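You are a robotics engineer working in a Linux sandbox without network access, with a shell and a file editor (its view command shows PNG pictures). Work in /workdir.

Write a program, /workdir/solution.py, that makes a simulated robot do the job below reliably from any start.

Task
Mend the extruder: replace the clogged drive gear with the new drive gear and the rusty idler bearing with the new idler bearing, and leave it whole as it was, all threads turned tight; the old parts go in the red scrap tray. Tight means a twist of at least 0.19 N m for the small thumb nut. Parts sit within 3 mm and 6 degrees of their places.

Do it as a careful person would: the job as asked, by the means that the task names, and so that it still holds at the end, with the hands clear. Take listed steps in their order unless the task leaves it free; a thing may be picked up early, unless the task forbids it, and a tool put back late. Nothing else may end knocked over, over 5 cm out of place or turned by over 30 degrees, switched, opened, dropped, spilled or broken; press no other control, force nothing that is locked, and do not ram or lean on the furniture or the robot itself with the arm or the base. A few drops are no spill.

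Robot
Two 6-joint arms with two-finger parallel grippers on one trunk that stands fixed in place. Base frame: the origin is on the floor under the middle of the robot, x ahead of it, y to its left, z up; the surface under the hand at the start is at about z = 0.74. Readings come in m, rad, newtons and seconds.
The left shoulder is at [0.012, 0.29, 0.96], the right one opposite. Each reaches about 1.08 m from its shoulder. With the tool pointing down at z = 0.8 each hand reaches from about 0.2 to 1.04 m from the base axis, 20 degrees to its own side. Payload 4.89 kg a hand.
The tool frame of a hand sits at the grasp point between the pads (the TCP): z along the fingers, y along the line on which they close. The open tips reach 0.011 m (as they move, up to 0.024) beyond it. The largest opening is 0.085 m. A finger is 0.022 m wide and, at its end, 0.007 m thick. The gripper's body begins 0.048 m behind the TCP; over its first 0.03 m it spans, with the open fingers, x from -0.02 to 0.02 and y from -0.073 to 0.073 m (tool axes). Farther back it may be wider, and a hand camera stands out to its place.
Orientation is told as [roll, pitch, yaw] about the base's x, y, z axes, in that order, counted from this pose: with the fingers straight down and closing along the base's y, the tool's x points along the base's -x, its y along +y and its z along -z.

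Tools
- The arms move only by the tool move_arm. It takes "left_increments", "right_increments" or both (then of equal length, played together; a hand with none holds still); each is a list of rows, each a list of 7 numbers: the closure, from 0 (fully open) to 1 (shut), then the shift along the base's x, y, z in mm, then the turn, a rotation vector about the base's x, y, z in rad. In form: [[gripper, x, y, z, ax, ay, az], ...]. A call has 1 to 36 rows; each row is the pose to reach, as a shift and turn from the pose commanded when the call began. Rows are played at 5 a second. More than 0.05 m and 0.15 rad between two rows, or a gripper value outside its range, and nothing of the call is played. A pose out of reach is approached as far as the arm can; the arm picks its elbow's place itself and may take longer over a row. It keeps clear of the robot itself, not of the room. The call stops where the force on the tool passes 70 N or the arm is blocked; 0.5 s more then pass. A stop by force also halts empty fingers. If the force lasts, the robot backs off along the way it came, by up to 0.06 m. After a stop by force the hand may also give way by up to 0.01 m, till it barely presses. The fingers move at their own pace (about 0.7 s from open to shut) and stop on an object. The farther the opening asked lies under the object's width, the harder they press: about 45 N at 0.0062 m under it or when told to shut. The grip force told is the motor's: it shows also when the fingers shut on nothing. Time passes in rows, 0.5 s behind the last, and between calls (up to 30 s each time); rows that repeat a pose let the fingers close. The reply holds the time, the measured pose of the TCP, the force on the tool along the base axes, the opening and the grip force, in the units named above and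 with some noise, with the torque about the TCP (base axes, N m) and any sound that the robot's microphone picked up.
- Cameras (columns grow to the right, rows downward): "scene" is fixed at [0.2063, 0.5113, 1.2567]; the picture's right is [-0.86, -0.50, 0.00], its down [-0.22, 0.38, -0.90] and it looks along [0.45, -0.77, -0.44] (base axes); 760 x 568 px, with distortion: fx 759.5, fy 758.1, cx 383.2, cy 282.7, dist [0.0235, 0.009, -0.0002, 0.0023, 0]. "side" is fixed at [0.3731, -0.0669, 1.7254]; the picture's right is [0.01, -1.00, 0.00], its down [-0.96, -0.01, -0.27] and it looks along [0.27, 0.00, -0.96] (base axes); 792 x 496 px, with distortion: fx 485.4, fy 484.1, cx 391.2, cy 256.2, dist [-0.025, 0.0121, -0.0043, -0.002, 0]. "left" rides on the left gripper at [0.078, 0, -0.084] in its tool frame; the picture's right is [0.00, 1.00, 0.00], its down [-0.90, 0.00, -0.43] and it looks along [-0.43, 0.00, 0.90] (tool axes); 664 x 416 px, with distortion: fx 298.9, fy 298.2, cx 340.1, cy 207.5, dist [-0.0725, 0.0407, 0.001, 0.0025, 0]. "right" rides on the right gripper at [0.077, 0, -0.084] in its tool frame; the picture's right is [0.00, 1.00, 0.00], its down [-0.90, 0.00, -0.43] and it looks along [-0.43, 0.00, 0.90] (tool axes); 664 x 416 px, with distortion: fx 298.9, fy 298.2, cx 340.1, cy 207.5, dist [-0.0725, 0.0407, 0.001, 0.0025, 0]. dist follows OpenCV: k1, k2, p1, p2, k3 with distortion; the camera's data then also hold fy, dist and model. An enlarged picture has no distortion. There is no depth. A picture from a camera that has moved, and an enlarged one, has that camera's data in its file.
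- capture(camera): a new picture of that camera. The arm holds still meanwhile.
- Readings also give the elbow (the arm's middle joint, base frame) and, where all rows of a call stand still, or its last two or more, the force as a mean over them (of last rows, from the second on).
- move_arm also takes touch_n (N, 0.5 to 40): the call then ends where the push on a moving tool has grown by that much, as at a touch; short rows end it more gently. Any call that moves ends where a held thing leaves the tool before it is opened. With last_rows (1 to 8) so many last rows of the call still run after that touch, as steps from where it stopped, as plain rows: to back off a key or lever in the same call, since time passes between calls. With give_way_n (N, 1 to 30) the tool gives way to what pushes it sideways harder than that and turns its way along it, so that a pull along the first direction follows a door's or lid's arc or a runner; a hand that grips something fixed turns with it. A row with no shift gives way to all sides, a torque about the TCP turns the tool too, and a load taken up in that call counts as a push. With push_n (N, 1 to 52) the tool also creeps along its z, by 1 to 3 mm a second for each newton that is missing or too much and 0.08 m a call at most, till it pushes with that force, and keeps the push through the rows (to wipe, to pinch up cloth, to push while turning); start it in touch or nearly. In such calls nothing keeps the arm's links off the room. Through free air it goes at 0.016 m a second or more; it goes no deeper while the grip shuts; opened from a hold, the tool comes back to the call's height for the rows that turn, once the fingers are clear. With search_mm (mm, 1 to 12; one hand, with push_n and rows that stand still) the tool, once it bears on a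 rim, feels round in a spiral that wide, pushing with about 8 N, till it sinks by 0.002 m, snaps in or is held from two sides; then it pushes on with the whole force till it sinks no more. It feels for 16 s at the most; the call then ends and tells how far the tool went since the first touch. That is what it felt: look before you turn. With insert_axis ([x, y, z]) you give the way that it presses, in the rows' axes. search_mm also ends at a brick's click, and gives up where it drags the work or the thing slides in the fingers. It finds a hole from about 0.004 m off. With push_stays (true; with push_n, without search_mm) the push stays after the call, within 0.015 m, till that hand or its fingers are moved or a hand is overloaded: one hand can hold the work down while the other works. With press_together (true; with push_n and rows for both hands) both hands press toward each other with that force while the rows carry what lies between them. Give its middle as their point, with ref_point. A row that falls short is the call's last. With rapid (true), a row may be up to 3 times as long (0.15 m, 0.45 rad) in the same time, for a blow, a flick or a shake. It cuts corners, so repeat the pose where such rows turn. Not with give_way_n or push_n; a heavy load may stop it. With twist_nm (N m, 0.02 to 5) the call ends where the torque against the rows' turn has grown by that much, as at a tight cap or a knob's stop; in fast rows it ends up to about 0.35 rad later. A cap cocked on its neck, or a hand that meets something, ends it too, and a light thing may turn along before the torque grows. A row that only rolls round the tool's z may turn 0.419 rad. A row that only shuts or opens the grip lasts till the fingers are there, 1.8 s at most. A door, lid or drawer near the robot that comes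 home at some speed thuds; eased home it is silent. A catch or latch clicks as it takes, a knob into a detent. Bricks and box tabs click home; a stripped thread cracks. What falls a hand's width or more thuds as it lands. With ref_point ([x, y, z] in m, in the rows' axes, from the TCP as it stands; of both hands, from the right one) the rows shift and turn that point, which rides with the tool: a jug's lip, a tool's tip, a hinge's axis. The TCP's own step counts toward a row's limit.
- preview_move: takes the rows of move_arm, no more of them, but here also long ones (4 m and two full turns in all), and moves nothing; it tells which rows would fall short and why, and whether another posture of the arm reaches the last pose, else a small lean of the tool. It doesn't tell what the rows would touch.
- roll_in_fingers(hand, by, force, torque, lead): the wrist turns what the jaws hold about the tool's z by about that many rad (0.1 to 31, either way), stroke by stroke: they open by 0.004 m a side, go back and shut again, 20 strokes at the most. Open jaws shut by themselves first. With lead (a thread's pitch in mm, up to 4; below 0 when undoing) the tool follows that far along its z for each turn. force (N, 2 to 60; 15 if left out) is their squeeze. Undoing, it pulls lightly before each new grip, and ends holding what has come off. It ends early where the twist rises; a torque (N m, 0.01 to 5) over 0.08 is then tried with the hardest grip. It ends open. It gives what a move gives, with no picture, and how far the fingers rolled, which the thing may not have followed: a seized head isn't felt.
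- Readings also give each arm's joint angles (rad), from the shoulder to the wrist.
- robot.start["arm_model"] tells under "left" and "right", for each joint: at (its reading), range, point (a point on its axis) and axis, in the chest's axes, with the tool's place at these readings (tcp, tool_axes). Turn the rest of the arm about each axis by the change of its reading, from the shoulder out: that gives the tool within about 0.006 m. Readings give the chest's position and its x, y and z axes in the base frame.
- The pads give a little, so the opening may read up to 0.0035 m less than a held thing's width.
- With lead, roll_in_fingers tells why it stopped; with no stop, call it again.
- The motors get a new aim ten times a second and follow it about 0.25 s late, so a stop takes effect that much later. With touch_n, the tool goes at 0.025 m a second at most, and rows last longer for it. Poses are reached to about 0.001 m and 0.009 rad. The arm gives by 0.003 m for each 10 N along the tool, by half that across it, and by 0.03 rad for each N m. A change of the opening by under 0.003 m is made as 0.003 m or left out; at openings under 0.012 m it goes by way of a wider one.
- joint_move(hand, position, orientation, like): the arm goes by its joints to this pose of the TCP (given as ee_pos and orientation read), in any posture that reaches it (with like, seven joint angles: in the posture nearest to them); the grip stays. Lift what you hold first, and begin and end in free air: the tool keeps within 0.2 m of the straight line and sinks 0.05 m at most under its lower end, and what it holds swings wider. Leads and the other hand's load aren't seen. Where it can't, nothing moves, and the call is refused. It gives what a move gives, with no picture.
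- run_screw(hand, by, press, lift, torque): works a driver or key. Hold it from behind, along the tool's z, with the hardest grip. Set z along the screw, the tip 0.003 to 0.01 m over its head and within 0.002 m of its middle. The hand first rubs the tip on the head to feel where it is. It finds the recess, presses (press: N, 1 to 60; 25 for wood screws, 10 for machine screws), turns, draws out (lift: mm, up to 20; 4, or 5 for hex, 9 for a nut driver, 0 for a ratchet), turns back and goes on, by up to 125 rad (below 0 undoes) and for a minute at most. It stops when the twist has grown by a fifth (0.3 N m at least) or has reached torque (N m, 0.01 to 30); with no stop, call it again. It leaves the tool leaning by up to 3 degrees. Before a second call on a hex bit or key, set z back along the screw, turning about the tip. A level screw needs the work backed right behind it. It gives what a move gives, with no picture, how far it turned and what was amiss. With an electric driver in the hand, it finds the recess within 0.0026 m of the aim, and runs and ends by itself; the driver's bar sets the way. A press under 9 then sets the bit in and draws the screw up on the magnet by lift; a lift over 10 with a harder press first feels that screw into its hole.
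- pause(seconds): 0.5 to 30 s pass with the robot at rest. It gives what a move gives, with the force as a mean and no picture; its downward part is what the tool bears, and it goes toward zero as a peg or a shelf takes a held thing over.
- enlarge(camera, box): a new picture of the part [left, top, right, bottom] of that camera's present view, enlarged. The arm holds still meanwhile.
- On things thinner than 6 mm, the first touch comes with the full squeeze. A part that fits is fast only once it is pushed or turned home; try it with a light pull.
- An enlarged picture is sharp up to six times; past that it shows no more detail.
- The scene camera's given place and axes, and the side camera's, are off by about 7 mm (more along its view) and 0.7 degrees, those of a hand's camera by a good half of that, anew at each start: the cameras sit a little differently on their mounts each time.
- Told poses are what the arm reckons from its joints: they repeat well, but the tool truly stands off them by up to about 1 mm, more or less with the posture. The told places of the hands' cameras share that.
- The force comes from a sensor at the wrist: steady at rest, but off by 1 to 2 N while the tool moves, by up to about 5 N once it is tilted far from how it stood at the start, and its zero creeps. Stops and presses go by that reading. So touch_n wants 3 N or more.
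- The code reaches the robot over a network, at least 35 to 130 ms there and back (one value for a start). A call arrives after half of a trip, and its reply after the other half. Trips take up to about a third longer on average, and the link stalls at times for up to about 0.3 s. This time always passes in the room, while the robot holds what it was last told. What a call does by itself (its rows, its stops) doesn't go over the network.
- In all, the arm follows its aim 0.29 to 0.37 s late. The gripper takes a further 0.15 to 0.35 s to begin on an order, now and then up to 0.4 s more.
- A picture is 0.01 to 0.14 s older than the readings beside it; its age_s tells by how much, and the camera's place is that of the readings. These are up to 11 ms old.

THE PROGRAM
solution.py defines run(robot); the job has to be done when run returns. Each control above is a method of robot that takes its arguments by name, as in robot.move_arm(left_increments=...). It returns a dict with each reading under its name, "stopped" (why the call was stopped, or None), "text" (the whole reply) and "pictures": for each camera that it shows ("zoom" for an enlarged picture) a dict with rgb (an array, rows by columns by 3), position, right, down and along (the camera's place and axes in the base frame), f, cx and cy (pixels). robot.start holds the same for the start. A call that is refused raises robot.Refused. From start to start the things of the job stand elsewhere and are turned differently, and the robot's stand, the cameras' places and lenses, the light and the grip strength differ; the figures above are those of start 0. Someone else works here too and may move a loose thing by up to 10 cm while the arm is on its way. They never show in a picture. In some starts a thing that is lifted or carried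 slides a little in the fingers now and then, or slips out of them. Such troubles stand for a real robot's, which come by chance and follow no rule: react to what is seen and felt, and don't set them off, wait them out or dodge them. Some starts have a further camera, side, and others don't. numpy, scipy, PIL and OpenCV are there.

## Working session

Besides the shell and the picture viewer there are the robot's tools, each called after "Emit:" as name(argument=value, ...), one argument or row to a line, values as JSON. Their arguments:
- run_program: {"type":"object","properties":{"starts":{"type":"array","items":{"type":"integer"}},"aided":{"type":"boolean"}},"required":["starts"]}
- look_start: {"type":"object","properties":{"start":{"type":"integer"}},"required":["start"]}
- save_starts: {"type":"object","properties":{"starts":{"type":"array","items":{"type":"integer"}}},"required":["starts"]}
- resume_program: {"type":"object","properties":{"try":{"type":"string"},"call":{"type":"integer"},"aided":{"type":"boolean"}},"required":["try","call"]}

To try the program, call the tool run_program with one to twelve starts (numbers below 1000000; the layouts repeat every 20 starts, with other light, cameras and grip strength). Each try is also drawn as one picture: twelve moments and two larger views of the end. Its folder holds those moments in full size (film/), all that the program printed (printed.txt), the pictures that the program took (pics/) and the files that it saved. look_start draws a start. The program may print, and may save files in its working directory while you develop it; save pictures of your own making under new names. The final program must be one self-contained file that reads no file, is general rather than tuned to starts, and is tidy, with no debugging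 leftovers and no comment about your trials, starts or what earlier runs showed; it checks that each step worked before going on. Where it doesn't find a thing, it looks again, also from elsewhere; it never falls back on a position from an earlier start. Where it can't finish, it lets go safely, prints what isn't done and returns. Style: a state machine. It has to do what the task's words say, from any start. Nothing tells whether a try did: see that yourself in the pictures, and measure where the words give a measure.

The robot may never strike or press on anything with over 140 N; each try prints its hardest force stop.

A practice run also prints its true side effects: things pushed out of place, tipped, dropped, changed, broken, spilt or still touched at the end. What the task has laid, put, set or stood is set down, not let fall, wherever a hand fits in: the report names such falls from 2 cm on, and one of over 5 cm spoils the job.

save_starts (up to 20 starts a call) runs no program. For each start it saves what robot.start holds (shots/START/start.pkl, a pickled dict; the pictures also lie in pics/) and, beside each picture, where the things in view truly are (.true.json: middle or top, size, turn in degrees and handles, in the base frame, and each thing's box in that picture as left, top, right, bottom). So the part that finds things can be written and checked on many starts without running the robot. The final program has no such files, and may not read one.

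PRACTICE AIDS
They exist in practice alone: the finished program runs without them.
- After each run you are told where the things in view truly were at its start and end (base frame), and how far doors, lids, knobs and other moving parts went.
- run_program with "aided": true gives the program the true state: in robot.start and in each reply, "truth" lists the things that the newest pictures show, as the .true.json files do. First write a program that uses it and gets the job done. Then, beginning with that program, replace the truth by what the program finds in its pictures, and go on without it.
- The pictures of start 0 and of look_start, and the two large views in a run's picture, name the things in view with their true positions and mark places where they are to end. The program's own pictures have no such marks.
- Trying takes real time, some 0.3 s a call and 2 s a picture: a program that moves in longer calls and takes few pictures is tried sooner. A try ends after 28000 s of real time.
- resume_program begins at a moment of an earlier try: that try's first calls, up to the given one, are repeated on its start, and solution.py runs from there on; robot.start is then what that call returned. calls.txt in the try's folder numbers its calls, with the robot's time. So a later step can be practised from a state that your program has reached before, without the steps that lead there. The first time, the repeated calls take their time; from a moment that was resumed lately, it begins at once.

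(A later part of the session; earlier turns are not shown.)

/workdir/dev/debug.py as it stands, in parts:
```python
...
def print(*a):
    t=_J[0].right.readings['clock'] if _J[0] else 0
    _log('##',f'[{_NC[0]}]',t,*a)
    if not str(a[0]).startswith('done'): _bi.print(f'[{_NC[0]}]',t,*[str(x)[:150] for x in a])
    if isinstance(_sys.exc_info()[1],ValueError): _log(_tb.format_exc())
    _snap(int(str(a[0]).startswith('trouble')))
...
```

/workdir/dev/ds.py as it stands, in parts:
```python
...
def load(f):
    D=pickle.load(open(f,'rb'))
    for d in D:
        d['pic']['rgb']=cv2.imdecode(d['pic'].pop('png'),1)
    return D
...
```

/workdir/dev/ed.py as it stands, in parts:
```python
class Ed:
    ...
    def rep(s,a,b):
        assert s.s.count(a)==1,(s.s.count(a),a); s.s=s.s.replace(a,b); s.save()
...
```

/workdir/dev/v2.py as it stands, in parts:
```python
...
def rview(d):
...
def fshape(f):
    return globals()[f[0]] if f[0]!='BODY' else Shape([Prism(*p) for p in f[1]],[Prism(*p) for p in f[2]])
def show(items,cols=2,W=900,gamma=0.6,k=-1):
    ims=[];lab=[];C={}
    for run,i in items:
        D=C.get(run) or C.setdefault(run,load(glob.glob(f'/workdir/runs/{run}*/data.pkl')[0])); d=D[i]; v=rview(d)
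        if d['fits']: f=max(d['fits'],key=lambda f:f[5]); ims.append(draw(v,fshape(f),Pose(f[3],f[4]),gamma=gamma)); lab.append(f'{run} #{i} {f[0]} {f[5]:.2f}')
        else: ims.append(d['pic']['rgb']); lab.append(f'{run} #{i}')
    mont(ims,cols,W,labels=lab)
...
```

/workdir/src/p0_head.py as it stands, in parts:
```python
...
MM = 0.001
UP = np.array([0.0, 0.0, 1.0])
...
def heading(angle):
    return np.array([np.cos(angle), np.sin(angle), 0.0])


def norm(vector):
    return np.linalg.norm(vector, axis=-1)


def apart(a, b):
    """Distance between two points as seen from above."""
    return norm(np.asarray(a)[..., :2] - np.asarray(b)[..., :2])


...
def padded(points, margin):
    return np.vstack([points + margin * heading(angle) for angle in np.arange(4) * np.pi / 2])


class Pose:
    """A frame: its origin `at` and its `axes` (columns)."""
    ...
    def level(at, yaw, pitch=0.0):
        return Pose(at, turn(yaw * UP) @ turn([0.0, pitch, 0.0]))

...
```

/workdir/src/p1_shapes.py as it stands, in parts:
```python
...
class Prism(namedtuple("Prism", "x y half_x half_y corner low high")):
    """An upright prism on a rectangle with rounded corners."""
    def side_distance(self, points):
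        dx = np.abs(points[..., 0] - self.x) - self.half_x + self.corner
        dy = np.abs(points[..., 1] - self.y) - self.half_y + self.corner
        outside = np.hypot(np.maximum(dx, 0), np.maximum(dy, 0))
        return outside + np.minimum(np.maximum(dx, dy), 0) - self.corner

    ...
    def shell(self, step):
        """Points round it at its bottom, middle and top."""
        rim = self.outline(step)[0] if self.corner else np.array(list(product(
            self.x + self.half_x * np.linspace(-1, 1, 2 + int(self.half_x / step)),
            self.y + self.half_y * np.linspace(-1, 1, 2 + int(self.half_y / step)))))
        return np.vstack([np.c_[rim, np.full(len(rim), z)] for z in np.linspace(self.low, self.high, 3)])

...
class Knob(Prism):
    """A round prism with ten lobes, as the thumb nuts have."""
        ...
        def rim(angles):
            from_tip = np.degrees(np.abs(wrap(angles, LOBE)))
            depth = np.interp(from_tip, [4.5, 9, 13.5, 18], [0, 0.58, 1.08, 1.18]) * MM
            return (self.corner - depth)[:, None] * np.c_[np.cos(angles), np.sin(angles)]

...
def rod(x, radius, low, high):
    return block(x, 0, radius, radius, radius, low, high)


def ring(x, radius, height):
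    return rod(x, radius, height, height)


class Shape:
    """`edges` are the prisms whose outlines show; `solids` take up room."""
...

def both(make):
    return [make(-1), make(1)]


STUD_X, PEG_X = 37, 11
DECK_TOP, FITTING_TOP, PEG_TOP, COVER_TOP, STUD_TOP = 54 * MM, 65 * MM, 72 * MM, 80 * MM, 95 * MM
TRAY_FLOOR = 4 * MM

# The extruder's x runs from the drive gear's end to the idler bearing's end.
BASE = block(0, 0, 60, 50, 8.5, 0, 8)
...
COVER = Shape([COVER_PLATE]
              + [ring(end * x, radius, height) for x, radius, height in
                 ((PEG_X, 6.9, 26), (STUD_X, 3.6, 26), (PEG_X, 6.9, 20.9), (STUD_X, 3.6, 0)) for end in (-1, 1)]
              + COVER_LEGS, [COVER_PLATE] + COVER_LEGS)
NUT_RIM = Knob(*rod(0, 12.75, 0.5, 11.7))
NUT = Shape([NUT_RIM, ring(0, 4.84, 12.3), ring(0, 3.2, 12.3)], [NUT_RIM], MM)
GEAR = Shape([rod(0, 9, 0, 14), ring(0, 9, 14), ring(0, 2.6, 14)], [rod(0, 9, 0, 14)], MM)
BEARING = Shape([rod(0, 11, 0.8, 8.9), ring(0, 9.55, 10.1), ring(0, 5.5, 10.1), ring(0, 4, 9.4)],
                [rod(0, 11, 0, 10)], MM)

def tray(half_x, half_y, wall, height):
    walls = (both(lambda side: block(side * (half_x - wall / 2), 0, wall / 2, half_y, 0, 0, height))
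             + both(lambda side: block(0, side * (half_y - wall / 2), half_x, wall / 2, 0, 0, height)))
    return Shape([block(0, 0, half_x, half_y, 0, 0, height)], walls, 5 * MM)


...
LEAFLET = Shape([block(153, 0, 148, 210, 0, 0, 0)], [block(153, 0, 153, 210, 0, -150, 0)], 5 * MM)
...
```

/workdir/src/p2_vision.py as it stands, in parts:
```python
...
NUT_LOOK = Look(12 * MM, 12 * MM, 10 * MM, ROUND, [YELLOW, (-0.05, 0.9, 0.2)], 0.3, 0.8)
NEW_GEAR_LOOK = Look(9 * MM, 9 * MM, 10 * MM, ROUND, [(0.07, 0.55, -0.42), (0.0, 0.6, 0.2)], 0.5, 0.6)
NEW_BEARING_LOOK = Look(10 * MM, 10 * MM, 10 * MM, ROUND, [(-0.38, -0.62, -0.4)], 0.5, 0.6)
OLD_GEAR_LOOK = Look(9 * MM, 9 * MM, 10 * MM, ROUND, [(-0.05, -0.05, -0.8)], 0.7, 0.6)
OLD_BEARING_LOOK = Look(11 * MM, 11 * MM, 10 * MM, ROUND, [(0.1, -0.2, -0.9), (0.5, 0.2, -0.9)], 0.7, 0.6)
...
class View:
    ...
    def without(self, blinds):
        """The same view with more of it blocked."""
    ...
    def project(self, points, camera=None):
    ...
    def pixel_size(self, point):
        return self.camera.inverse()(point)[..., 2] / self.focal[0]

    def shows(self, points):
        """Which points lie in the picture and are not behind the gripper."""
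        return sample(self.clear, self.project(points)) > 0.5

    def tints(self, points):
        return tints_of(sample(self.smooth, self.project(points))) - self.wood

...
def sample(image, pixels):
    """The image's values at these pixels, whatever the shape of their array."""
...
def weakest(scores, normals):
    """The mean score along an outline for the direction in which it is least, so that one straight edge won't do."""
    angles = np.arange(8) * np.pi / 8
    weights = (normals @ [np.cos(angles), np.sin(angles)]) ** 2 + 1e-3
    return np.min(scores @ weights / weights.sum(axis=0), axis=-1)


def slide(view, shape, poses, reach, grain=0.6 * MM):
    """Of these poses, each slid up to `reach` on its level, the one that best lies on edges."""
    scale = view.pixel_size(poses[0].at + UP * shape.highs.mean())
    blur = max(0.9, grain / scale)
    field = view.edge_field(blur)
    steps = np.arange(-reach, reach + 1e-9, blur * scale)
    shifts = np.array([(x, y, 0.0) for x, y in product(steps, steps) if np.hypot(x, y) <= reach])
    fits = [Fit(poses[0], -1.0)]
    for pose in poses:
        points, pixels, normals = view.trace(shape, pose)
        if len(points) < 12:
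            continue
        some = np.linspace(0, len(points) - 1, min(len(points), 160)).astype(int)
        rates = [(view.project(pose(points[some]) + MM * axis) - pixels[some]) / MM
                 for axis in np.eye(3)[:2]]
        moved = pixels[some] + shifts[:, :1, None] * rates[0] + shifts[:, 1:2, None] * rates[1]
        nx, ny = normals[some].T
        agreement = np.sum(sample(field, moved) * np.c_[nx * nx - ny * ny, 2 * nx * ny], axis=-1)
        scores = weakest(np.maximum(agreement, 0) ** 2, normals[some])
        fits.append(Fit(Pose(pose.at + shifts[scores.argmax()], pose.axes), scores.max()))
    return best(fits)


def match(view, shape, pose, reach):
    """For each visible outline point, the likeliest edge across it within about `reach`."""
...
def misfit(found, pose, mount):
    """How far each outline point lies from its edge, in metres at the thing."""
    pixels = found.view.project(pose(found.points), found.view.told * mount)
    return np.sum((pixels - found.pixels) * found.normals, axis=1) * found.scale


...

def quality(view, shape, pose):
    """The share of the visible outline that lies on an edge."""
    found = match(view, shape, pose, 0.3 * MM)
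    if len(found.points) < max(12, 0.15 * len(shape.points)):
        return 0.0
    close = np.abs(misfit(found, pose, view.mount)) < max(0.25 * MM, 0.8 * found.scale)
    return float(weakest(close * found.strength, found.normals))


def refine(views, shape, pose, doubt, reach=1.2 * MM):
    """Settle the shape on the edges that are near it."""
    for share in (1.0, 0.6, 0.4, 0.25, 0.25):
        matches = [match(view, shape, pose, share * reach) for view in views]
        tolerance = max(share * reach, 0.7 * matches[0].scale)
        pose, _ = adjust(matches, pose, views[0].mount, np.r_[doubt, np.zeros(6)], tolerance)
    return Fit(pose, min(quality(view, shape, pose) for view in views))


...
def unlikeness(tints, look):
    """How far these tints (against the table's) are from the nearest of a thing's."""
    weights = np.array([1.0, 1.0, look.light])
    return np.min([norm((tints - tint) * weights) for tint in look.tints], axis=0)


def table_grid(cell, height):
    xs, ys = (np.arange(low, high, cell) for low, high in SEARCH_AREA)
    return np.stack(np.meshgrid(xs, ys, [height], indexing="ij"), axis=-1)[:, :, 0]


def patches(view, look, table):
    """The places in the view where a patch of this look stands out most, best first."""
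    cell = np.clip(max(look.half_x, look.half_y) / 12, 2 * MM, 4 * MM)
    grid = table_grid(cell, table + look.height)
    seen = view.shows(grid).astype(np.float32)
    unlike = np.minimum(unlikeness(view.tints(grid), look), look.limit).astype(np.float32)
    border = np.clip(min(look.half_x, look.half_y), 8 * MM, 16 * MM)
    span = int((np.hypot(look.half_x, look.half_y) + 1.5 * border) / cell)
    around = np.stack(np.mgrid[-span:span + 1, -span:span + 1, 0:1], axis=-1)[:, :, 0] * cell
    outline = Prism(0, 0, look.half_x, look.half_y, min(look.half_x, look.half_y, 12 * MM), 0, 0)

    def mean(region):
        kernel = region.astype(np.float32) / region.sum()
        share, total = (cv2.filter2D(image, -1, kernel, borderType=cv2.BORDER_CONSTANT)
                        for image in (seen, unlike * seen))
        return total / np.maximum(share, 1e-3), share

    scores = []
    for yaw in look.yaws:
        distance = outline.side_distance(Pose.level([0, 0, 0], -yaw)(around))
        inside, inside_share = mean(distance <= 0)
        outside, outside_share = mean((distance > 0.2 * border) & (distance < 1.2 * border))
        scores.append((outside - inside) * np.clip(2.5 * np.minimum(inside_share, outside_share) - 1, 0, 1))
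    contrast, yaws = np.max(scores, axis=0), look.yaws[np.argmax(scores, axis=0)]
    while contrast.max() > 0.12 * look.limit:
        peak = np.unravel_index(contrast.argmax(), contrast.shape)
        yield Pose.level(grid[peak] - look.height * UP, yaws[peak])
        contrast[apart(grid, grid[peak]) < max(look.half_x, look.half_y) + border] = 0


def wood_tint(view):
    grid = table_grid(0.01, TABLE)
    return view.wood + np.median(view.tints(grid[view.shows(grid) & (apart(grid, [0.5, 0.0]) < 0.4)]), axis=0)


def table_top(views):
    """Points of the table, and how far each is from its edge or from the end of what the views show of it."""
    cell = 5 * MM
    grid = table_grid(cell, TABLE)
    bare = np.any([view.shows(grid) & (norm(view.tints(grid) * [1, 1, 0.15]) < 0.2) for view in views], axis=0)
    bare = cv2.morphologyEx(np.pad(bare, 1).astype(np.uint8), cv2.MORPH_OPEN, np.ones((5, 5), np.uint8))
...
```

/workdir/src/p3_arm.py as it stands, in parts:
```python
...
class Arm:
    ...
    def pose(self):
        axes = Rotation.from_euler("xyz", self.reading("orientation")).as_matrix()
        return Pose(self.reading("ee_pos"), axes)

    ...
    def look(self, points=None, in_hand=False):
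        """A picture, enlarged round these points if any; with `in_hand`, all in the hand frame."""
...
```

```bash
cd /workdir && python3 dev/v2.py 3 664 027_start300:26,31,36,41,46,37
```

```text
(no output)
```

View /workdir/dev/a.png

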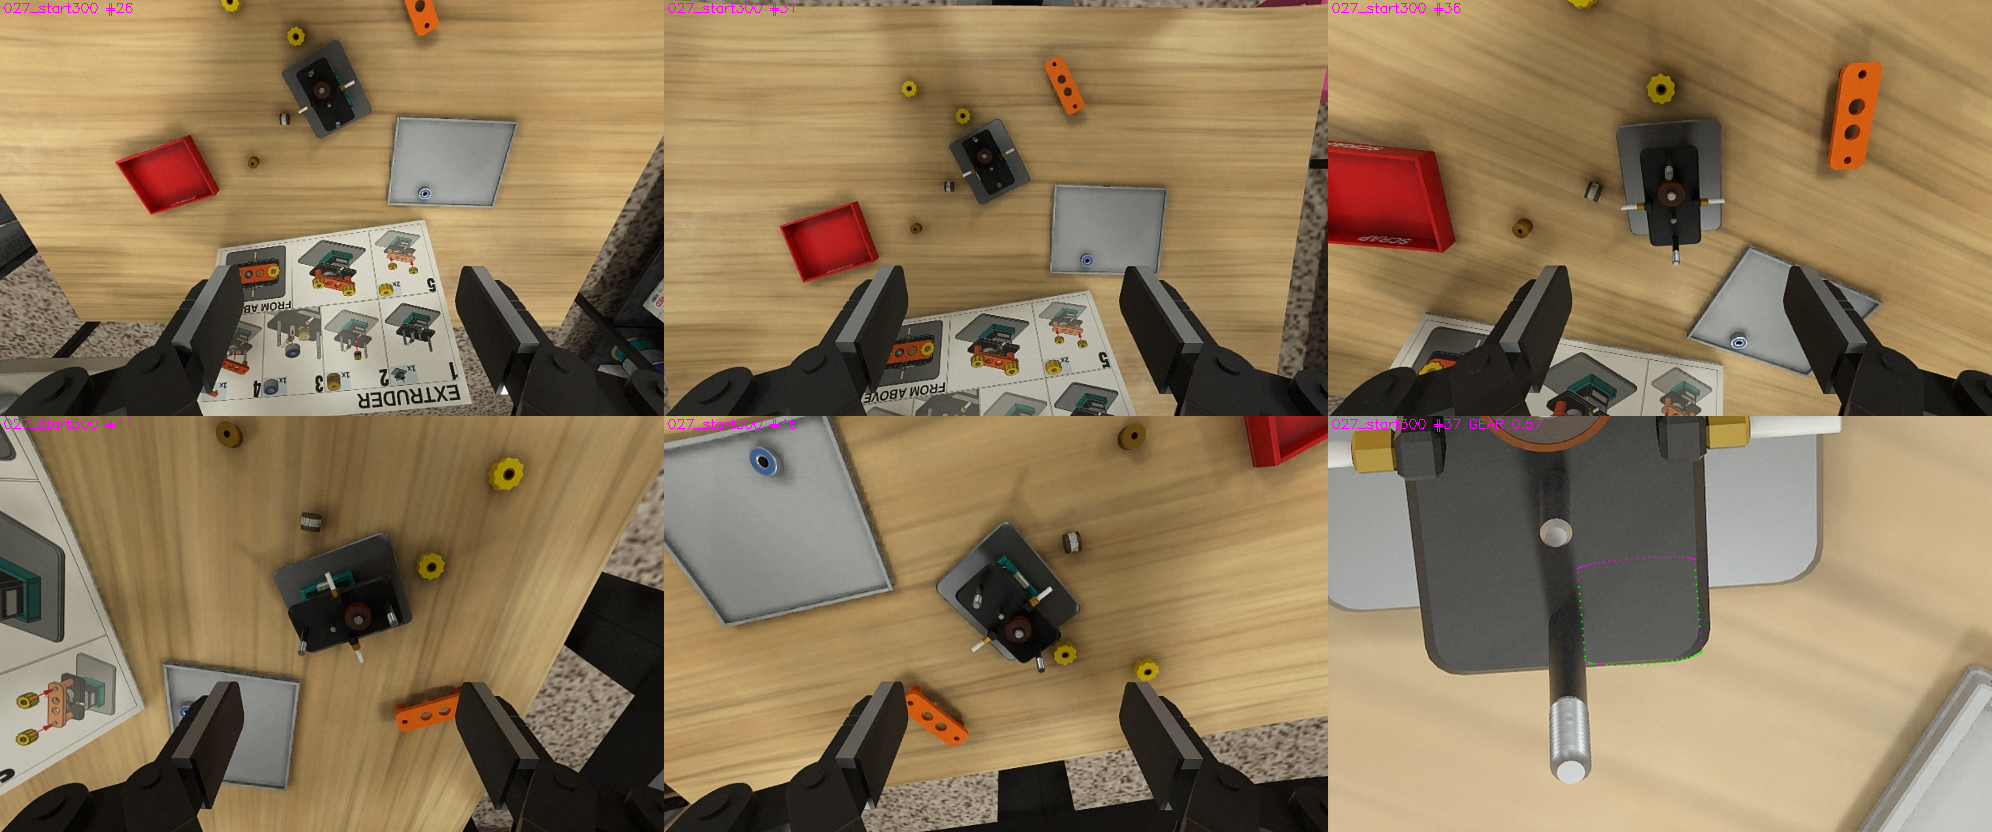

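```bash
cd /workdir && cat dev/ds.py | head -40; cat > dev/t2.py <<'E'
exec(open('/workdir/dev/v2.py').read().split("if __name__")[0])
rows=[]
def sector(scores,px,pw):
    a=np.arange(8)*np.pi/4; d=px-(px.max(0)+px.min(0))/2; d=d/np.maximum(norm(d),1e-9)[:,None]
    w=np.maximum(d@[np.cos(a),np.sin(a)],0)**pw+1e-3
    return np.min(scores@w/w.sum(0))
for f in sorted(glob.glob('/workdir/runs/02[457]_*/data.pkl')):
    raw=pickle.load(open(f,'rb')); D=load(f)
    for i,d in enumerate(D):
        if not d['fits'] or not any(k in d['fits'][0][6] for k in('fits<','make_out')): continue
        ft=max(d['fits'],key=lambda f:f[5]); sh=fshape(ft); pose=Pose(ft[3],ft[4]); v=rview(d)
        key=dict(NUT='nut',GEAR='gear',BEARING='bearing',COVER='cover')[ft[0]]
        c=pose([0,0,sh.solids[0].high/2]); ts=[t for t in raw[i]['truth'] if key in t['name']]
        t=min(ts,key=lambda t:apart(t['centre'],c)) if ts else None
        ok=bool(t and apart(t['centre'],c)<0.007)
        m=match(v,sh,pose,0.3*MM)
        if len(m.points)<12: continue
        s=(np.abs(misfit(m,pose,v.mount))<max(.25*MM,.8*m.scale))*m.strength
        rows.append((f.split('/')[-2],i,ft[0],ok,ft[5],sector(s,m.pixels,2),sector(s,m.pixels,6),pose.tilt,t['tilt'] if ok else -1,m.scale/MM))
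pickle.dump(rows,open('/workdir/dev/rows.pkl','wb'))
for nm in('NUT','GEAR','BEARING','COVER'):
    for ok in(True,False):
        r=np.array([x[4:7] for x in rows if x[2]==nm and x[3]==ok])
        if len(r): print(nm,ok,len(r),[np.round(np.percentile(r[:,k],[0,3,10,50] if ok else [50,90,97,100]),2).tolist() for k in range(3)])
print([ (x[0][4:],x[1],x[2],*np.round(x[4:],2).tolist()) for x in rows if x[3] and min(x[4],x[5])<.55])
E
python3 dev/t2.py
```

```text
import pickle,glob,cv2,numpy as np
def load(f):
    D=pickle.load(open(f,'rb'))
    for d in D:
        d['pic']['rgb']=cv2.imdecode(d['pic'].pop('png'),1)
    return D
def sets(): return {int(f.split('start')[1].split('/')[0]):f for f in sorted(glob.glob('/workdir/runs/01[789]_*/data.pkl'))}
def mont(ims,cols,W,out='/workdir/dev/a.png',labels=None):
    o=[]
    for i,im in enumerate(ims):
        H=int(W*ims[0].shape[0]/ims[0].shape[1])
        im=cv2.resize(np.ascontiguousarray(im[...,::-1]),(W,H),interpolation=cv2.INTER_AREA)
        if labels: cv2.putText(im,str(labels[i]),(3,12),0,.45,(255,0,255),1)
        o.append(im)
    while len(o)%cols: o.append(np.zeros_like(o[0]))
    cv2.imwrite(out,np.vstack([np.hstack(o[i:i+cols]) for i in range(0,len(o),cols)]))
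NUT True 86 [[0.6, 0.8, 0.9, 0.97], [0.36, 0.62, 0.84, 0.94], [0.34, 0.55, 0.79, 0.93]]
NUT False 7 [[0.96, 0.97, 0.97, 0.97], [0.94, 0.97, 0.97, 0.97], [0.92, 0.96, 0.96, 0.96]]
GEAR True 73 [[0.8, 0.83, 0.87, 0.94], [0.43, 0.61, 0.67, 0.88], [0.3, 0.53, 0.58, 0.85]]
GEAR False 137 [[0.31, 0.62, 0.92, 0.96], [0.06, 0.41, 0.82, 0.9], [0.02, 0.34, 0.75, 0.88]]
BEARING True 74 [[0.61, 0.66, 0.7, 0.9], [0.48, 0.5, 0.56, 0.8], [0.37, 0.43, 0.52, 0.77]]
BEARING False 64 [[0.42, 0.64, 0.78, 0.95], [0.15, 0.47, 0.64, 0.93], [0.05, 0.44, 0.62, 0.93]]
COVER True 53 [[0.42, 0.55, 0.59, 0.76], [0.15, 0.29, 0.53, 0.65], [0.2, 0.23, 0.45, 0.58]]
COVER False 318 [[0.1, 0.18, 0.23, 0.76], [0.01, 0.09, 0.15, 0.72], [0.0, 0.05, 0.12, 0.65]]
[('start203', 5, 'BEARING', 0.68, 0.48, 0.37, 0.0, 0.0, 0.29), ('start203', 56, 'BEARING', 0.73, 0.54, 0.52, 0.0, 0.0, 0.29), ('start203', 90, 'GEAR', 0.83, 0.43, 0.3, 0.0, 0.0, 0.29), ('start205', 5, 'BEARING', 0.75, 0.53, 0.5, 0.0, 0.0, 0.3), ('start201', 32, 'BEARING', 0.68, 0.5, 0.42, 0.0, 0.0, 0.3), ('start210', 18, 'NUT', 0.6, 0.49, 0.36, 1.62, 90.0, 0.26), ('start210', 66, 'NUT', 0.8, 0.55, 0.48, 1.6, 90.0, 0.25), ('start210', 78, 'NUT', 0.7, 0.36, 0.34, 1.56, 90.0, 0.09), ('start203', 36, 'BEARING', 0.69, 0.54, 0.49, 0.03, 0.0, 0.3), ('start203', 45, 'BEARING', 0.61, 0.5, 0.39, 0.0, 0.0, 0.29), ('start301', 61, 'COVER', 0.59, 0.37, 0.33, 1.15, 65.0, 0.28), ('start301', 63, 'COVER', 0.58, 0.5, 0.2, 1.17, 65.0, 0.24), ('start302', 12, 'BEARING', 0.7, 0.51, 0.49, 0.0, 0.0, 0.3), ('start302', 69, 'COVER', 0.56, 0.15, 0.25, 1.17, 65.0, 0.3), ('start302', 70, 'COVER', 0.42, 0.18, 0.25, 1.17, 65.0, 0.26), ('start302', 74, 'COVER', 0.54, 0.52, 0.47, 1.12, 65.0, 0.33), ('start302', 75, 'COVER', 0.61, 0.5, 0.2, 1.17, 65.0, 0.23)]
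```

```bash
cd /workdir && cat > dev/t3.py <<'E'
exec(open('/workdir/dev/v2.py').read().split("if __name__")[0])
rows=pickle.load(open('/workdir/dev/rows.pkl','rb'))
r=[x for x in rows if not x[3] and x[4]>.5]
print(len(r)); print([(x[0][1:3]+x[0][9:],x[1],x[2],*np.round(x[4:8],2).tolist()) for x in r])
r=sorted(r,key=lambda x:-x[5])[:35]
show([(x[0],x[1]) for x in r],7,285)
E
python3 dev/t3.py
```

```text
73
[('24200', 4, 'GEAR', 0.94, 0.8, 0.73, 0.0), ('24200', 5, 'BEARING', 0.76, 0.55, 0.53, 0.0), ('24202', 4, 'GEAR', 0.96, 0.9, 0.84, 0.0), ('24202', 5, 'BEARING', 0.72, 0.48, 0.46, 0.0), ('24203', 33, 'BEARING', 0.62, 0.02, 0.03, 1.5), ('24203', 34, 'BEARING', 0.64, 0.47, 0.43, 1.2), ('24203', 35, 'BEARING', 0.57, 0.39, 0.26, 0.95), ('24203', 36, 'BEARING', 0.56, 0.36, 0.33, 1.2), ('24203', 47, 'BEARING', 0.61, 0.46, 0.41, 1.24), ('24203', 105, 'BEARING', 0.58, 0.06, 0.02, 1.5), ('24203', 108, 'BEARING', 0.63, 0.47, 0.44, 1.2), ('24203', 112, 'BEARING', 0.58, 0.45, 0.42, 1.21), ('24203', 116, 'BEARING', 0.53, 0.01, 0.01, 1.22), ('24203', 117, 'BEARING', 0.61, 0.39, 0.31, 0.93), ('24203', 120, 'BEARING', 0.63, 0.47, 0.44, 1.2), ('24203', 121, 'BEARING', 0.6, 0.45, 0.33, 0.95), ('25206', 4, 'GEAR', 0.53, 0.45, 0.35, 1.58), ('25206', 43, 'GEAR', 0.6, 0.23, 0.1, 1.58), ('25206', 45, 'GEAR', 0.54, 0.23, 0.17, 1.58), ('25206', 46, 'GEAR', 0.56, 0.07, 0.06, 1.51), ('25206', 47, 'GEAR', 0.56, 0.41, 0.36, 1.27), ('25206', 48, 'GEAR', 0.62, 0.25, 0.17, 1.29), ('25206', 50, 'GEAR', 0.57, 0.34, 0.24, 1.14), ('25208', 5, 'BEARING', 0.67, 0.62, 0.6, 0.27), ('25209', 4, 'GEAR', 0.89, 0.75, 0.65, 0.0), ('27203', 9, 'BEARING', 0.51, 0.02, 0.01, 1.65), ('27206', 21, 'NUT', 0.96, 0.94, 0.92, 0.0), ('27206', 32, 'GEAR', 0.92, 0.82, 0.75, 0.0), ('27206', 33, 'GEAR', 0.92, 0.82, 0.78, 0.0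), ('27206', 37, 'GEAR', 0.94, 0.83, 0.73, 0.0), ('27206', 38, 'GEAR', 0.92, 0.81, 0.79, 0.0), ('27206', 39, 'GEAR', 0.96, 0.9, 0.88, 0.0), ('27206', 43, 'BEARING', 0.92, 0.83, 0.8, 0.0), ('27206', 44, 'BEARING', 0.95, 0.93, 0.93, 0.0), ('27206', 48, 'COVER', 0.75, 0.71, 0.64, 0.0), ('27206', 49, 'COVER', 0.76, 0.63, 0.53, 0.0), ('27206', 53, 'NUT', 0.97, 0.97, 0.96, 0.0), ('27206', 54, 'NUT', 0.95, 0.94, 0.91, 0.0), ('27206', 55, 'NUT', 0.96, 0.93, 0.9, 0.0), ('27206', 62, 'NUT', 0.96, 0.95, 0.93, 0.0), ('27206', 63, 'NUT', 0.97, 0.97, 0.96, 0.0), ('27300', 35, 'GEAR', 0.51, 0.07, 0.03, 1.58), ('27300', 37, 'GEAR', 0.57, 0.06, 0.01, 1.16), ('27300', 44, 'GEAR', 0.5, 0.02, 0.0, 1.63), ('27300', 51, 'GEAR', 0.53, 0.06, 0.01, 1.07), ('27300', 52, 'GEAR', 0.53, 0.05, 0.01, 1.02), ('27300', 63, 'GEAR', 0.52, 0.06, 0.01, 1.56), ('27300', 64, 'GEAR', 0.57, 0.06, 0.01, 1.57), ('27300', 66, 'GEAR', 0.54, 0.1, 0.03, 1.02), ('27300', 67, 'GEAR', 0.55, 0.05, 0.02, 1.25), ('27300', 72, 'GEAR', 0.5, 0.04, 0.01, 1.63), ('27300', 84, 'GEAR', 0.57, 0.27, 0.12, 1.62), ('27300', 85, 'GEAR', 0.52, 0.06, 0.01, 1.57), ('27300', 88, 'GEAR', 0.54, 0.09, 0.03, 1.01), ('27300', 90, 'GEAR', 0.52, 0.0, 0.01, 1.6), ('27300', 97, 'GEAR', 0.52, 0.49, 0.48, 0.17), ('27300', 110, 'GEAR', 0.51, 0.04, 0.0, 1.58), ('27300', 111, 'GEAR', 0.51, 0.02, 0.0, 1.59), ('27300', 114, 'GEAR', 0.54, 0.1, 0.03, 1.01), ('27300', 123, 'GEAR', 0.51, 0.51, 0.47, 0.17), ('27300', 132, 'GEAR', 0.64, 0.05, 0.02, 1.05), ('27300', 133, 'GEAR', 0.61, 0.06, 0.02, 0.98), ('27300', 134, 'GEAR', 0.61, 0.04, 0.02, 1.03), ('27300', 146, 'GEAR', 0.63, 0.04, 0.01, 1.59), ('27300', 147, 'GEAR', 0.67, 0.09, 0.07, 1.61), ('27300', 157, 'GEAR', 0.61, 0.03, 0.01, 1.61), ('27300', 158, 'GEAR', 0.77, 0.59, 0.42, 1.64), ('27301', 8, 'GEAR', 0.88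, 0.74, 0.69, 0.0), ('27301', 9, 'BEARING', 0.72, 0.54, 0.5, 0.0), ('27301', 47, 'COVER', 0.69, 0.69, 0.61, 0.0), ('27301', 48, 'COVER', 0.69, 0.72, 0.65, 0.01), ('27301', 49, 'COVER', 0.76, 0.72, 0.65, 3.13), ('27301', 56, 'COVER', 0.56, 0.39, 0.19, 1.58)]
```

View /workdir/dev/a.png

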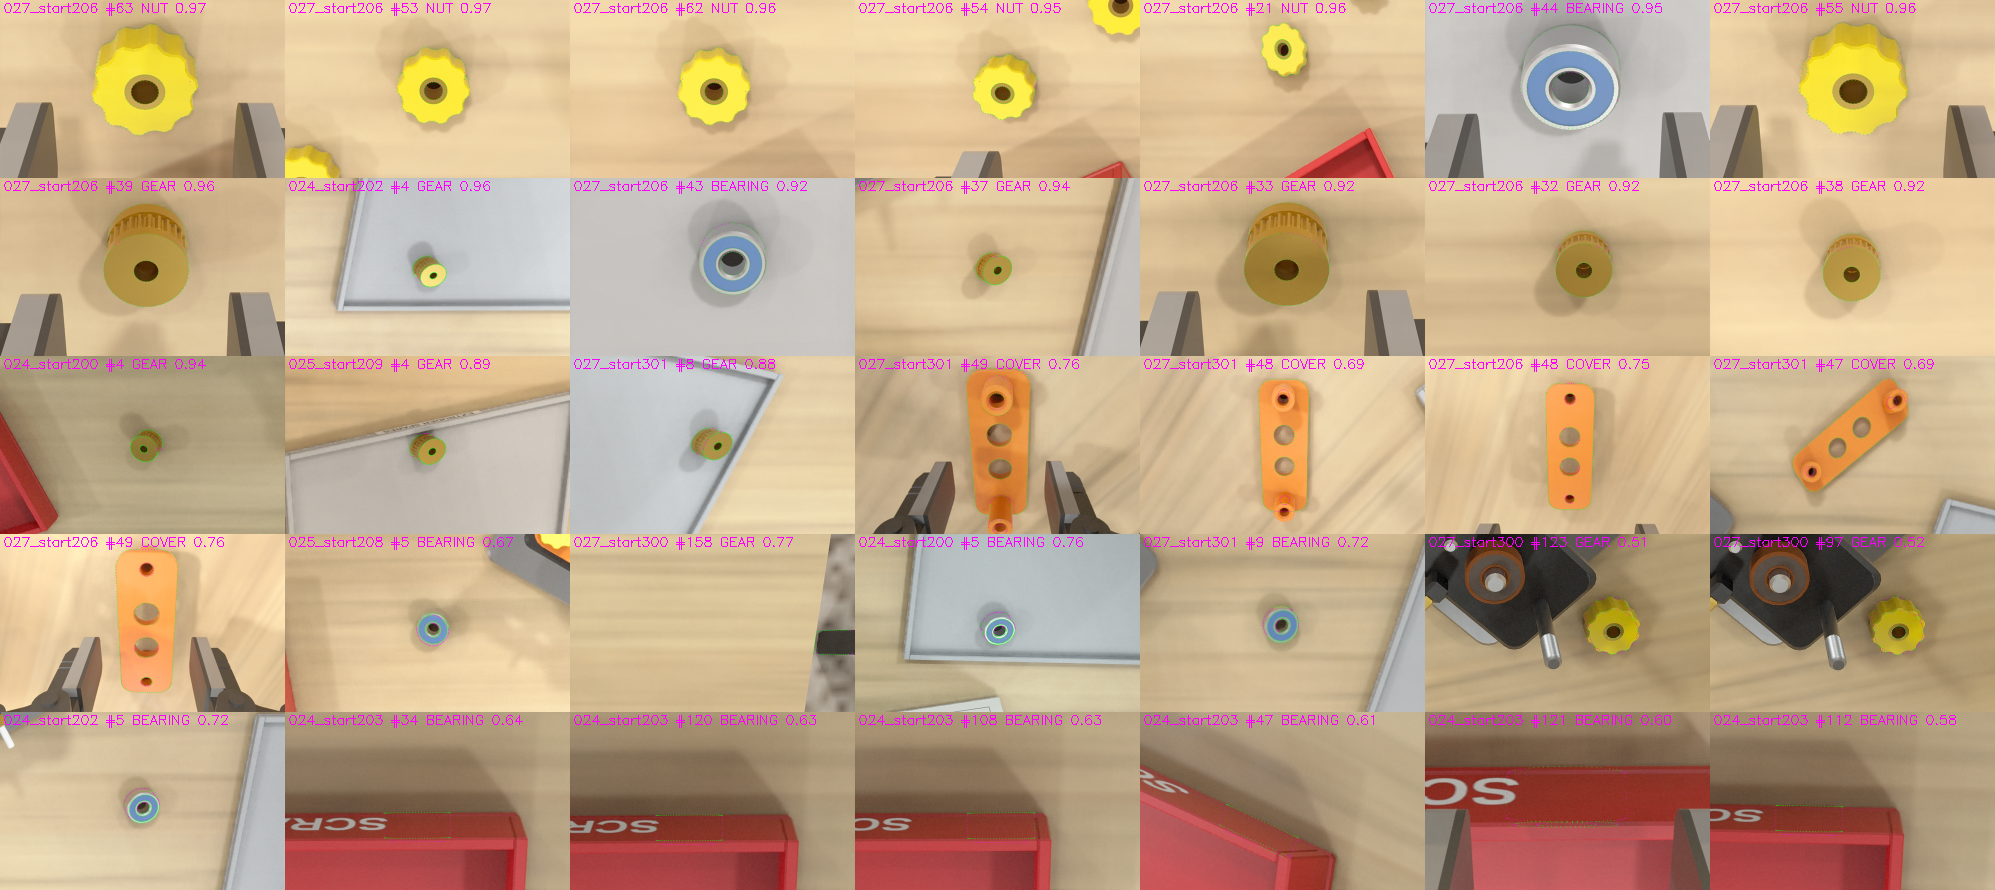

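```bash
cd /workdir && cat > dev/t4.py <<'E'
exec(open('/workdir/dev/v2.py').read().split("if __name__")[0])
from itertools import islice
import time
LOOKS={'small thumb nut':NUT_LOOK,'new drive gear':NEW_GEAR_LOOK,'new idler bearing':NEW_BEARING_LOOK,'clogged drive gear':OLD_GEAR_LOOK,'rusty idler bearing':OLD_BEARING_LOOK}
def hull(t):
    s=np.array(t['size'])/2; return Pose.level(t['centre'],np.radians(t['yaw']))(np.array(list(product(*[(-x,x) for x in s]))))
cases=[]
for f in sorted(glob.glob('/workdir/runs/02[457]_*/data.pkl')):
    D=load(f); seen=set()
    spots=None
    for i,d in enumerate(D):
        if d['pic']['f']>400 or d.get('wood') is None or np.isscalar(d['wood']): continue
        v=rview(d); T=d['truth']
        if not T: continue
        for t in T:
            if t['name'] in LOOKS and t['centre'][2]<0.78 and v.shows(padded(np.array([t['centre']]),0.012)).all():
                key=(t['name'],tuple(np.round(t['centre'][:2],2)),tuple(np.round(d['pos'],1)))
                if key in seen: continue
                seen.add(key)
                close=d['pos'][2]<1.0
                others=[hull(o) for o in T if o is not t and (o['name'] in LOOKS or 'cover' in o['name'] or ('body' in o['name'] and not close))]
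                lf=[o for o in T if o['name']=='leaflet']
                cases.append((f.split('/')[-2],i,t,d,others,close))
pickle.dump(cases,open('/workdir/dev/cases.pkl','wb')); print(len(cases), {n:sum(c[2]['name']==n for c in cases) for n in LOOKS})
E
python3 dev/t4.py; python3 - <<'E'
import pickle
D=pickle.load(open('/workdir/runs/027_start300/data.pkl','rb'))
for t in D[26]['truth']: print(t)
print([ (f[0],f[6]) for f in D[3]['fits']][:2])
S=pickle.load(open('/workdir/runs/027_start300/snaps.pkl','rb')); s=pickle.loads(S[max(S)]); print(s['things'][0])
E
```

```text
185 {'small thumb nut': 72, 'new drive gear': 41, 'new idler bearing': 41, 'clogged drive gear': 18, 'rusty idler bearing': 13}
{'name': 'extruder body', 'centre': [0.549, -0.067, 0.787], 'size': [0.12, 0.1, 0.095], 'yaw': -152.0, 'tilt': 0, 'foot_top_z': [0.74, 0.835]}
{'name': 'new drive gear', 'centre': [0.665, -0.197, 0.747], 'size': [0.018, 0.018, 0.014], 'yaw': -149.0, 'tilt': 0, 'foot_top_z': [0.74, 0.754]}
{'name': 'new idler bearing', 'centre': [0.721, 0.106, 0.749], 'size': [0.022, 0.022, 0.01], 'yaw': 66.0, 'tilt': 0, 'foot_top_z': [0.744, 0.754]}
{'name': 'extruder cover', 'centre': [0.425, 0.054, 0.753], 'size': [0.092, 0.032, 0.026], 'yaw': -152.0, 'tilt': 0, 'foot_top_z': [0.74, 0.766]}
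{'name': 'small thumb nut', 'centre': [0.427, -0.2, 0.746], 'size': [0.025, 0.025, 0.012], 'yaw': 72.0, 'tilt': 0, 'foot_top_z': [0.74, 0.752]}
{'name': 'small thumb nut', 'centre': [0.472, -0.111, 0.746], 'size': [0.025, 0.025, 0.012], 'yaw': 139.0, 'tilt': 180, 'foot_top_z': [0.74, 0.752]}
{'name': 'clogged drive gear', 'centre': [0.59, -0.136, 0.749], 'size': [0.018, 0.018, 0.014], 'yaw': 180.0, 'tilt': 90, 'foot_top_z': [0.737, 0.761]}
{'name': 'rusty idler bearing', 'centre': [0.539, -0.072, 0.801], 'size': [0.022, 0.022, 0.01], 'yaw': -152.0, 'tilt': 0, 'foot_top_z': [0.796, 0.806]}
{'name': 'red scrap tray', 'top': [0.69, -0.353, 0.744], 'size': [0.128, 0.098], 'yaw': -73.0}
[('LEAFLET', 'locate<locate_flat<sightings'), ('LEAFLET', 'locate<locate_flat<sightings')]
{'pose': ('POSE', array([ 0.8160525 , -0.08830821,  0.74      ]), array([[ 0.49242438, -0.17341546, -0.85290404],
       [ 0.08670773,  0.98484876, -0.1501822 ],
       [ 0.8660254 ,  0.        ,  0.5       ]])), 'lost': False}
```

```bash
cd /workdir && cat > dev/t5.py <<'E'
exec(open('/workdir/dev/t4.py').read().split("cases=[]")[0])
cases=pickle.load(open('/workdir/dev/cases.pkl','rb')); SN={}
LH=np.vstack([p.shell(8*MM) for p in LEAFLET.solids])
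def oddness(tints,cell):
    levels=np.clip(128+64*tints,0,255).astype(np.uint8)
    return norm((levels-cv2.medianBlur(levels,25).astype(float))/64*[1,1,0.5])
def patches2(view,look,table,spots,mix,quad,lim):
    cell=2*MM; grid=table_grid(cell,table+look.height)
    seen=view.shows(grid).astype(np.float32); tints=view.tints(grid)
    unlike=np.minimum(unlikeness(tints,look)/look.limit,1)
    unlike=((1-mix)*unlike+mix*(1-np.minimum(oddness(tints,cell)/lim,1))).astype(np.float32)
    border=np.clip(look.half_x,8*MM,16*MM); span=int((np.hypot(look.half_x,look.half_y)+1.5*border)/cell)
    around=np.stack(np.mgrid[-span:span+1,-span:span+1,0:1],axis=-1)[:,:,0]*cell
    def mean(region):
        kernel=region.astype(np.float32)/region.sum()
        share,total=(cv2.filter2D(image,-1,kernel,borderType=cv2.BORDER_CONSTANT) for image in (seen,unlike*seen))
        return total/np.maximum(share,1e-3),share
    dist=norm(around)-look.half_x; ring=(dist>.2*border)&(dist<1.2*border)
    inside,a=mean(dist<=0); outside,b=mean(ring)
    if quad:
        qs=[mean(ring&(around@heading(k*np.pi/4)>0)) for k in range(8)]
        outside=np.min([np.where(s>.3,m,9) for m,s in qs],axis=0)
    contrast=(outside-inside)*np.clip(2.5*np.minimum(a,b)-1,0,1)
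    while contrast.max()>0.08:
        peak=np.unravel_index(contrast.argmax(),contrast.shape)
        if apart(spots,grid[peak]).min()<0.012: yield grid[peak],contrast.max()
        contrast[apart(grid,grid[peak])<look.half_x+border]=0
V=[(0,0,.5),(0,1,.5),(.5,0,.4),(.5,1,.4),(.5,1,.25),(.35,1,.3),(.7,1,.3)]
R=[]
for run,i,t,d,others,close in cases:
    if run not in SN:
        S=pickle.load(open(f'/workdir/runs/{run}/snaps.pkl','rb')); SN[run]=pickle.loads(S[max(S)])
    s=SN[run]; lf=[x for x in s['things'] if x['pose'] and abs(x['pose'][2][2,2]-.5)<.01 and abs(x['pose'][1][2]-.74)<.004]
    v=rview(d).without(others+[Pose(*x['pose'][1:])(LH) for x in lf[:1]]); row=[]
    for a in V:
        c=list(islice(patches2(v,LOOKS[t['name']],0.74,s['job']['spots'],*a),8))
        row.append(next((k for k,(p,_) in enumerate(c) if norm(v.project(p)-v.project(np.array(t['centre'])))*v.pixel_size(p)<0.016),9))
    R.append(row)
    if max(row)>1: print(run[1:3],run[9:],i,t['name'][:12],t['tilt'],'close'*close,row)
R=np.array(R); print((R==0).mean(0).round(2),(R<4).mean(0).round(2))
E
python3 dev/t5.py
```

```text
Traceback (most recent call last):
  File "/workdir/dev/t5.py", line 39, in <module>
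    if max(row)>1: print(run[1:3],run[9:],i,t['name'][:12],t['tilt'],'close'*close,row)
                                                                     ~~~~~~~^~~~~~
TypeError: can't multiply sequence by non-int of type 'numpy.bool'
```

```bash
cd /workdir && sed -i "s/'close'\*close/'close'*int(close)/" dev/t5.py && python3 dev/t5.py
```

```text
24 203 26 clogged driv 0  [1, 0, 0, 0, 4, 0, 7]
24 203 26 rusty idler  46  [9, 9, 1, 2, 9, 3, 9]
25 201 67 small thumb  0  [9, 9, 9, 9, 9, 9, 9]
25 206 25 clogged driv 90  [9, 5, 0, 0, 9, 4, 9]
25 206 35 clogged driv 90 close [3, 0, 0, 1, 9, 2, 9]
25 208 23 clogged driv 0  [0, 0, 0, 0, 0, 0, 4]
25 209 55 new drive ge 0  [0, 0, 0, 0, 0, 0, 2]
25 209 65 new drive ge 0  [0, 0, 0, 0, 0, 0, 2]
25 209 90 new drive ge 0 close [0, 0, 0, 0, 0, 0, 3]
25 209 121 new drive ge 0  [0, 0, 0, 0, 0, 0, 2]
25 210 28 rusty idler  0  [2, 0, 0, 0, 0, 0, 0]
27 203 35 rusty idler  0  [9, 3, 0, 0, 0, 0, 1]
27 210 30 rusty idler  0  [2, 0, 0, 0, 0, 0, 0]
27 300 2 new idler be 0  [0, 0, 7, 0, 0, 0, 5]
27 300 26 clogged driv 90  [9, 9, 9, 9, 9, 9, 9]
27 300 36 new idler be 0 close [9, 9, 9, 9, 4, 7, 9]
27 300 36 clogged driv 90 close [9, 9, 1, 0, 0, 0, 0]
27 300 41 clogged driv 90 close [9, 9, 4, 6, 4, 9, 0]
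27 300 46 new idler be 0 close [2, 1, 0, 0, 0, 0, 0]
27 300 46 clogged driv 90 close [9, 9, 2, 1, 0, 9, 0]
27 300 96 new idler be 0 close [2, 1, 0, 0, 0, 0, 0]
27 300 127 new idler be 0 close [6, 4, 9, 9, 3, 4, 7]
27 300 127 clogged driv 90 close [4, 4, 1, 0, 0, 0, 0]
27 301 51 rusty idler  0  [2, 0, 0, 0, 0, 0, 0]
[0.9  0.93 0.95 0.96 0.95 0.95 0.9 ] [0.94 0.95 0.97 0.97 0.96 0.96 0.95]
```

```bash
cd /workdir && cat dev/ed.py && cat > dev/e1.py <<'E'
exec(open('/workdir/dev/ed.py').read())
V.span('def patches(view, look, table):','def wood_tint(view):','''def patches(view, look, table):
    """The places in the view where a patch of this look stands out most, best first.

    A small round part shows other tints when it lies, so there any difference from the background counts too.
    """
    small = len(look.yaws) == 1
    cell = np.clip(max(look.half_x, look.half_y) / 12, 2 * MM, 4 * MM)
    grid = table_grid(cell, table + look.height)
    seen, tints = view.shows(grid).astype(np.float32), view.tints(grid)
    unlike = np.minimum(unlikeness(tints, look) / look.limit, 1)
    if small:
        levels = np.clip(128 + 64 * tints, 0, 255).astype(np.uint8)
        oddness = norm((levels.astype(float) - cv2.medianBlur(levels, 25)) / 64 * [1, 1, 0.5])
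        unlike = (unlike + np.maximum(1 - oddness / 0.4, 0)) / 2
    border = np.clip(min(look.half_x, look.half_y), 8 * MM, 16 * MM)
    span = int((np.hypot(look.half_x, look.half_y) + 1.5 * border) / cell)
    around = np.stack(np.mgrid[-span:span + 1, -span:span + 1, 0:1], axis=-1)[:, :, 0] * cell
    sides = [around @ heading(angle) > 0 for angle in np.arange(8) * np.pi / 4] if small else [True]
    outline = Prism(0, 0, look.half_x, look.half_y, min(look.half_x, look.half_y, 12 * MM), 0, 0)

    def mean(region):
        kernel = region.astype(np.float32) / region.sum()
        share, total = (cv2.filter2D(image, -1, kernel, borderType=cv2.BORDER_CONSTANT)
                        for image in (seen, unlike.astype(np.float32) * seen))
        return np.where(share > 0.3, total / np.maximum(share, 0.3), 1.0), share

    scores = []
    for yaw in look.yaws:
        distance = outline.side_distance(Pose.level([0, 0, 0], -yaw)(around))
        inside, inside_share = mean(distance <= 0)
        outside, shares = zip(*[mean((distance > 0.2 * border) & (distance < 1.2 * border) & side) for side in sides])
        share = np.minimum(inside_share, np.mean(shares, axis=0))
        scores.append((np.min(outside, axis=0) - inside) * np.clip(2.5 * share - 1, 0, 1))
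    contrast, yaws = np.max(scores, axis=0), look.yaws[np.argmax(scores, axis=0)]
    while contrast.max() > 0.1:
        peak = np.unravel_index(contrast.argmax(), contrast.shape)
        yield Pose.level(grid[peak] - look.height * UP, yaws[peak])
        contrast[apart(grid, grid[peak]) < max(look.half_x, look.half_y) + border] = 0


''')
V.span('def quality(view, shape, pose):','def refine(','''def agreement(view, shape, pose):
    """How well each visible outline point lies on an edge (none does if too few show), and the match itself."""
    found = match(view, shape, pose, 0.3 * MM)
    enough = len(found.points) >= max(12, 0.15 * len(shape.points))
    close = np.abs(misfit(found, pose, view.mount)) < max(0.25 * MM, 0.8 * found.scale)
    return enough * close * found.strength, found


def quality(view, shape, pose):
    """The share of the visible outline that lies on an edge."""
    scores, found = agreement(view, shape, pose)
    return float(weakest(scores, found.normals)) if scores.any() else 0.0


def all_round(view, shape, pose):
    """The same share on the outline's worst side, so that a mere corner won't do."""
    scores, found = agreement(view, shape, pose)
    if not scores.any():
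        return 0.0
    bearings = np.angle((found.pixels - (found.pixels.min(axis=0) + found.pixels.max(axis=0)) / 2) @ [1, 1j])
    weights = np.maximum(np.cos(bearings[:, None] - np.arange(8) * np.pi / 4), 0) ** 2 + 1e-3
    return float(np.min(scores @ weights / weights.sum(axis=0)))


''')
V.rep('''        agreement = np.sum(sample(field, moved) * np.c_[nx * nx - ny * ny, 2 * nx * ny], axis=-1)
        scores = weakest(np.maximum(agreement, 0) ** 2, normals[some])''','''        alignment = np.sum(sample(field, moved) * np.c_[nx * nx - ny * ny, 2 * nx * ny], axis=-1)
        scores = weakest(np.maximum(alignment, 0) ** 2, normals[some])''')
S.span('NUT_RIM = ','def tray(','''NUT = wheel(Knob(*rod(0, 12.75, 0.4, 11.6)), 12, [(4.84, 0.3), (3.2, 0.3)])
GEAR = wheel(rod(0, 9, 0, 14), 14, [(9, 0), (2.6, 0)])
BEARING = wheel(rod(0, 11, 1, 9), 10, [(9.55, 0.1), (5.5, 0.1), (4, -0.6)])


''')
S.rep('''def both(make):
    return [make(-1), make(1)]
''','''def both(make):
    return [make(-1), make(1)]


def wheel(rim, height, rings):
    """A round part whose two faces are alike; each ring is a radius and how far it stands proud, in millimetres."""
    faces = [ring(0, radius, z) for radius, proud in rings for z in (-proud, height + proud)]
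    return Shape([rim] + faces, [rim._replace(low=0.0, high=height * MM)], MM)
''')
E
python3 dev/e1.py; grep -n "edges\[" src/p4_things.py src/p5_job.py src/p2_vision.py; grep -n "NUT_RIM\|highs.mean\|\.height" src/*.py
```

```text
class Ed:
    def __init__(s,p): s.p='/workdir/src/'+p; s.s=open(s.p).read()
    def rep(s,a,b):
        assert s.s.count(a)==1,(s.s.count(a),a); s.s=s.s.replace(a,b); s.save()
    def span(s,a,b,new):
        assert s.s.count(a)==1,(s.s.count(a),a); i=s.s.index(a); j=s.s.index(b,i+1); s.s=s.s[:i]+new+s.s[j:]; s.save()
    def save(s): open(s.p,'w').write(s.s)
H,S,V,A,T,J=[Ed(p) for p in('p0_head.py','p1_shapes.py','p2_vision.py','p3_arm.py','p4_things.py','p5_job.py')]
src/p5_job.py:197:        faces += [(TRAY_FLOOR, tray, tray.shape.edges[0]) for tray in (self.scrap, self.spares)]
src/p5_job.py:222:                    edges += [prism.moved(place) for prism in part.shape.edges[:3]]
src/p5_job.py:224:                    edges.append(part.shape.edges[1].moved(place))
src/p5_job.py:229:        steps = int(np.ceil(swing * shape.edges[0].half_y / (1.5 * MM)))
src/p5_job.py:652:            SCRAP_TRAY.edges[0].side_distance(self.scrap.pose.inverse()(part.middle)) < -9 * MM)
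src/p2_vision.py:242:    size = min(shape.edges[0].half_y, 0.04)
src/p2_vision.py:136:    scale = view.pixel_size(poses[0].at + UP * shape.highs.mean())
src/p2_vision.py:160:    scale = view.pixel_size(pose.at + UP * shape.highs.mean())
src/p2_vision.py:267:    grid = table_grid(cell, table + look.height)
src/p2_vision.py:296:        yield Pose.level(grid[peak] - look.height * UP, yaws[peak])
src/p4_things.py:33:        self.height = shape.solids[0].high
src/p4_things.py:34:        self.centre = self.height / 2 * UP
src/p4_things.py:70:            ways = [(yaw, self.width, 0.0, self.height / 2 - self.lift, 4.5 * MM, 0.0)
src/p4_things.py:76:                ways += [(along + half * np.pi, self.height, 0.0, 4.5 * MM, 3 * MM, 6 * MM) for half in (-0.5, 0.5)]
src/p4_things.py:94:        tips += [Grip(Pose([x * MM, 0, self.height - MM], turn([np.pi, 0, 0])), self.width, 0.0) for x in (-28, 28)]
src/p4_things.py:95:        tips += [Grip(Pose([x * MM, side * 4 * MM, self.height - thickness / 2], turn([-side * np.pi / 2, 0, 0])),
src/p5_job.py:311:                foot = self.landing(arm, view.camera.at, guess(look.height * UP), look.height)
src/p5_job.py:604:        top = Pose.level(self.body.pose(part.seat([outward, 0, part.height + finger_length(0)])), self.axis_yaw(arm))
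```

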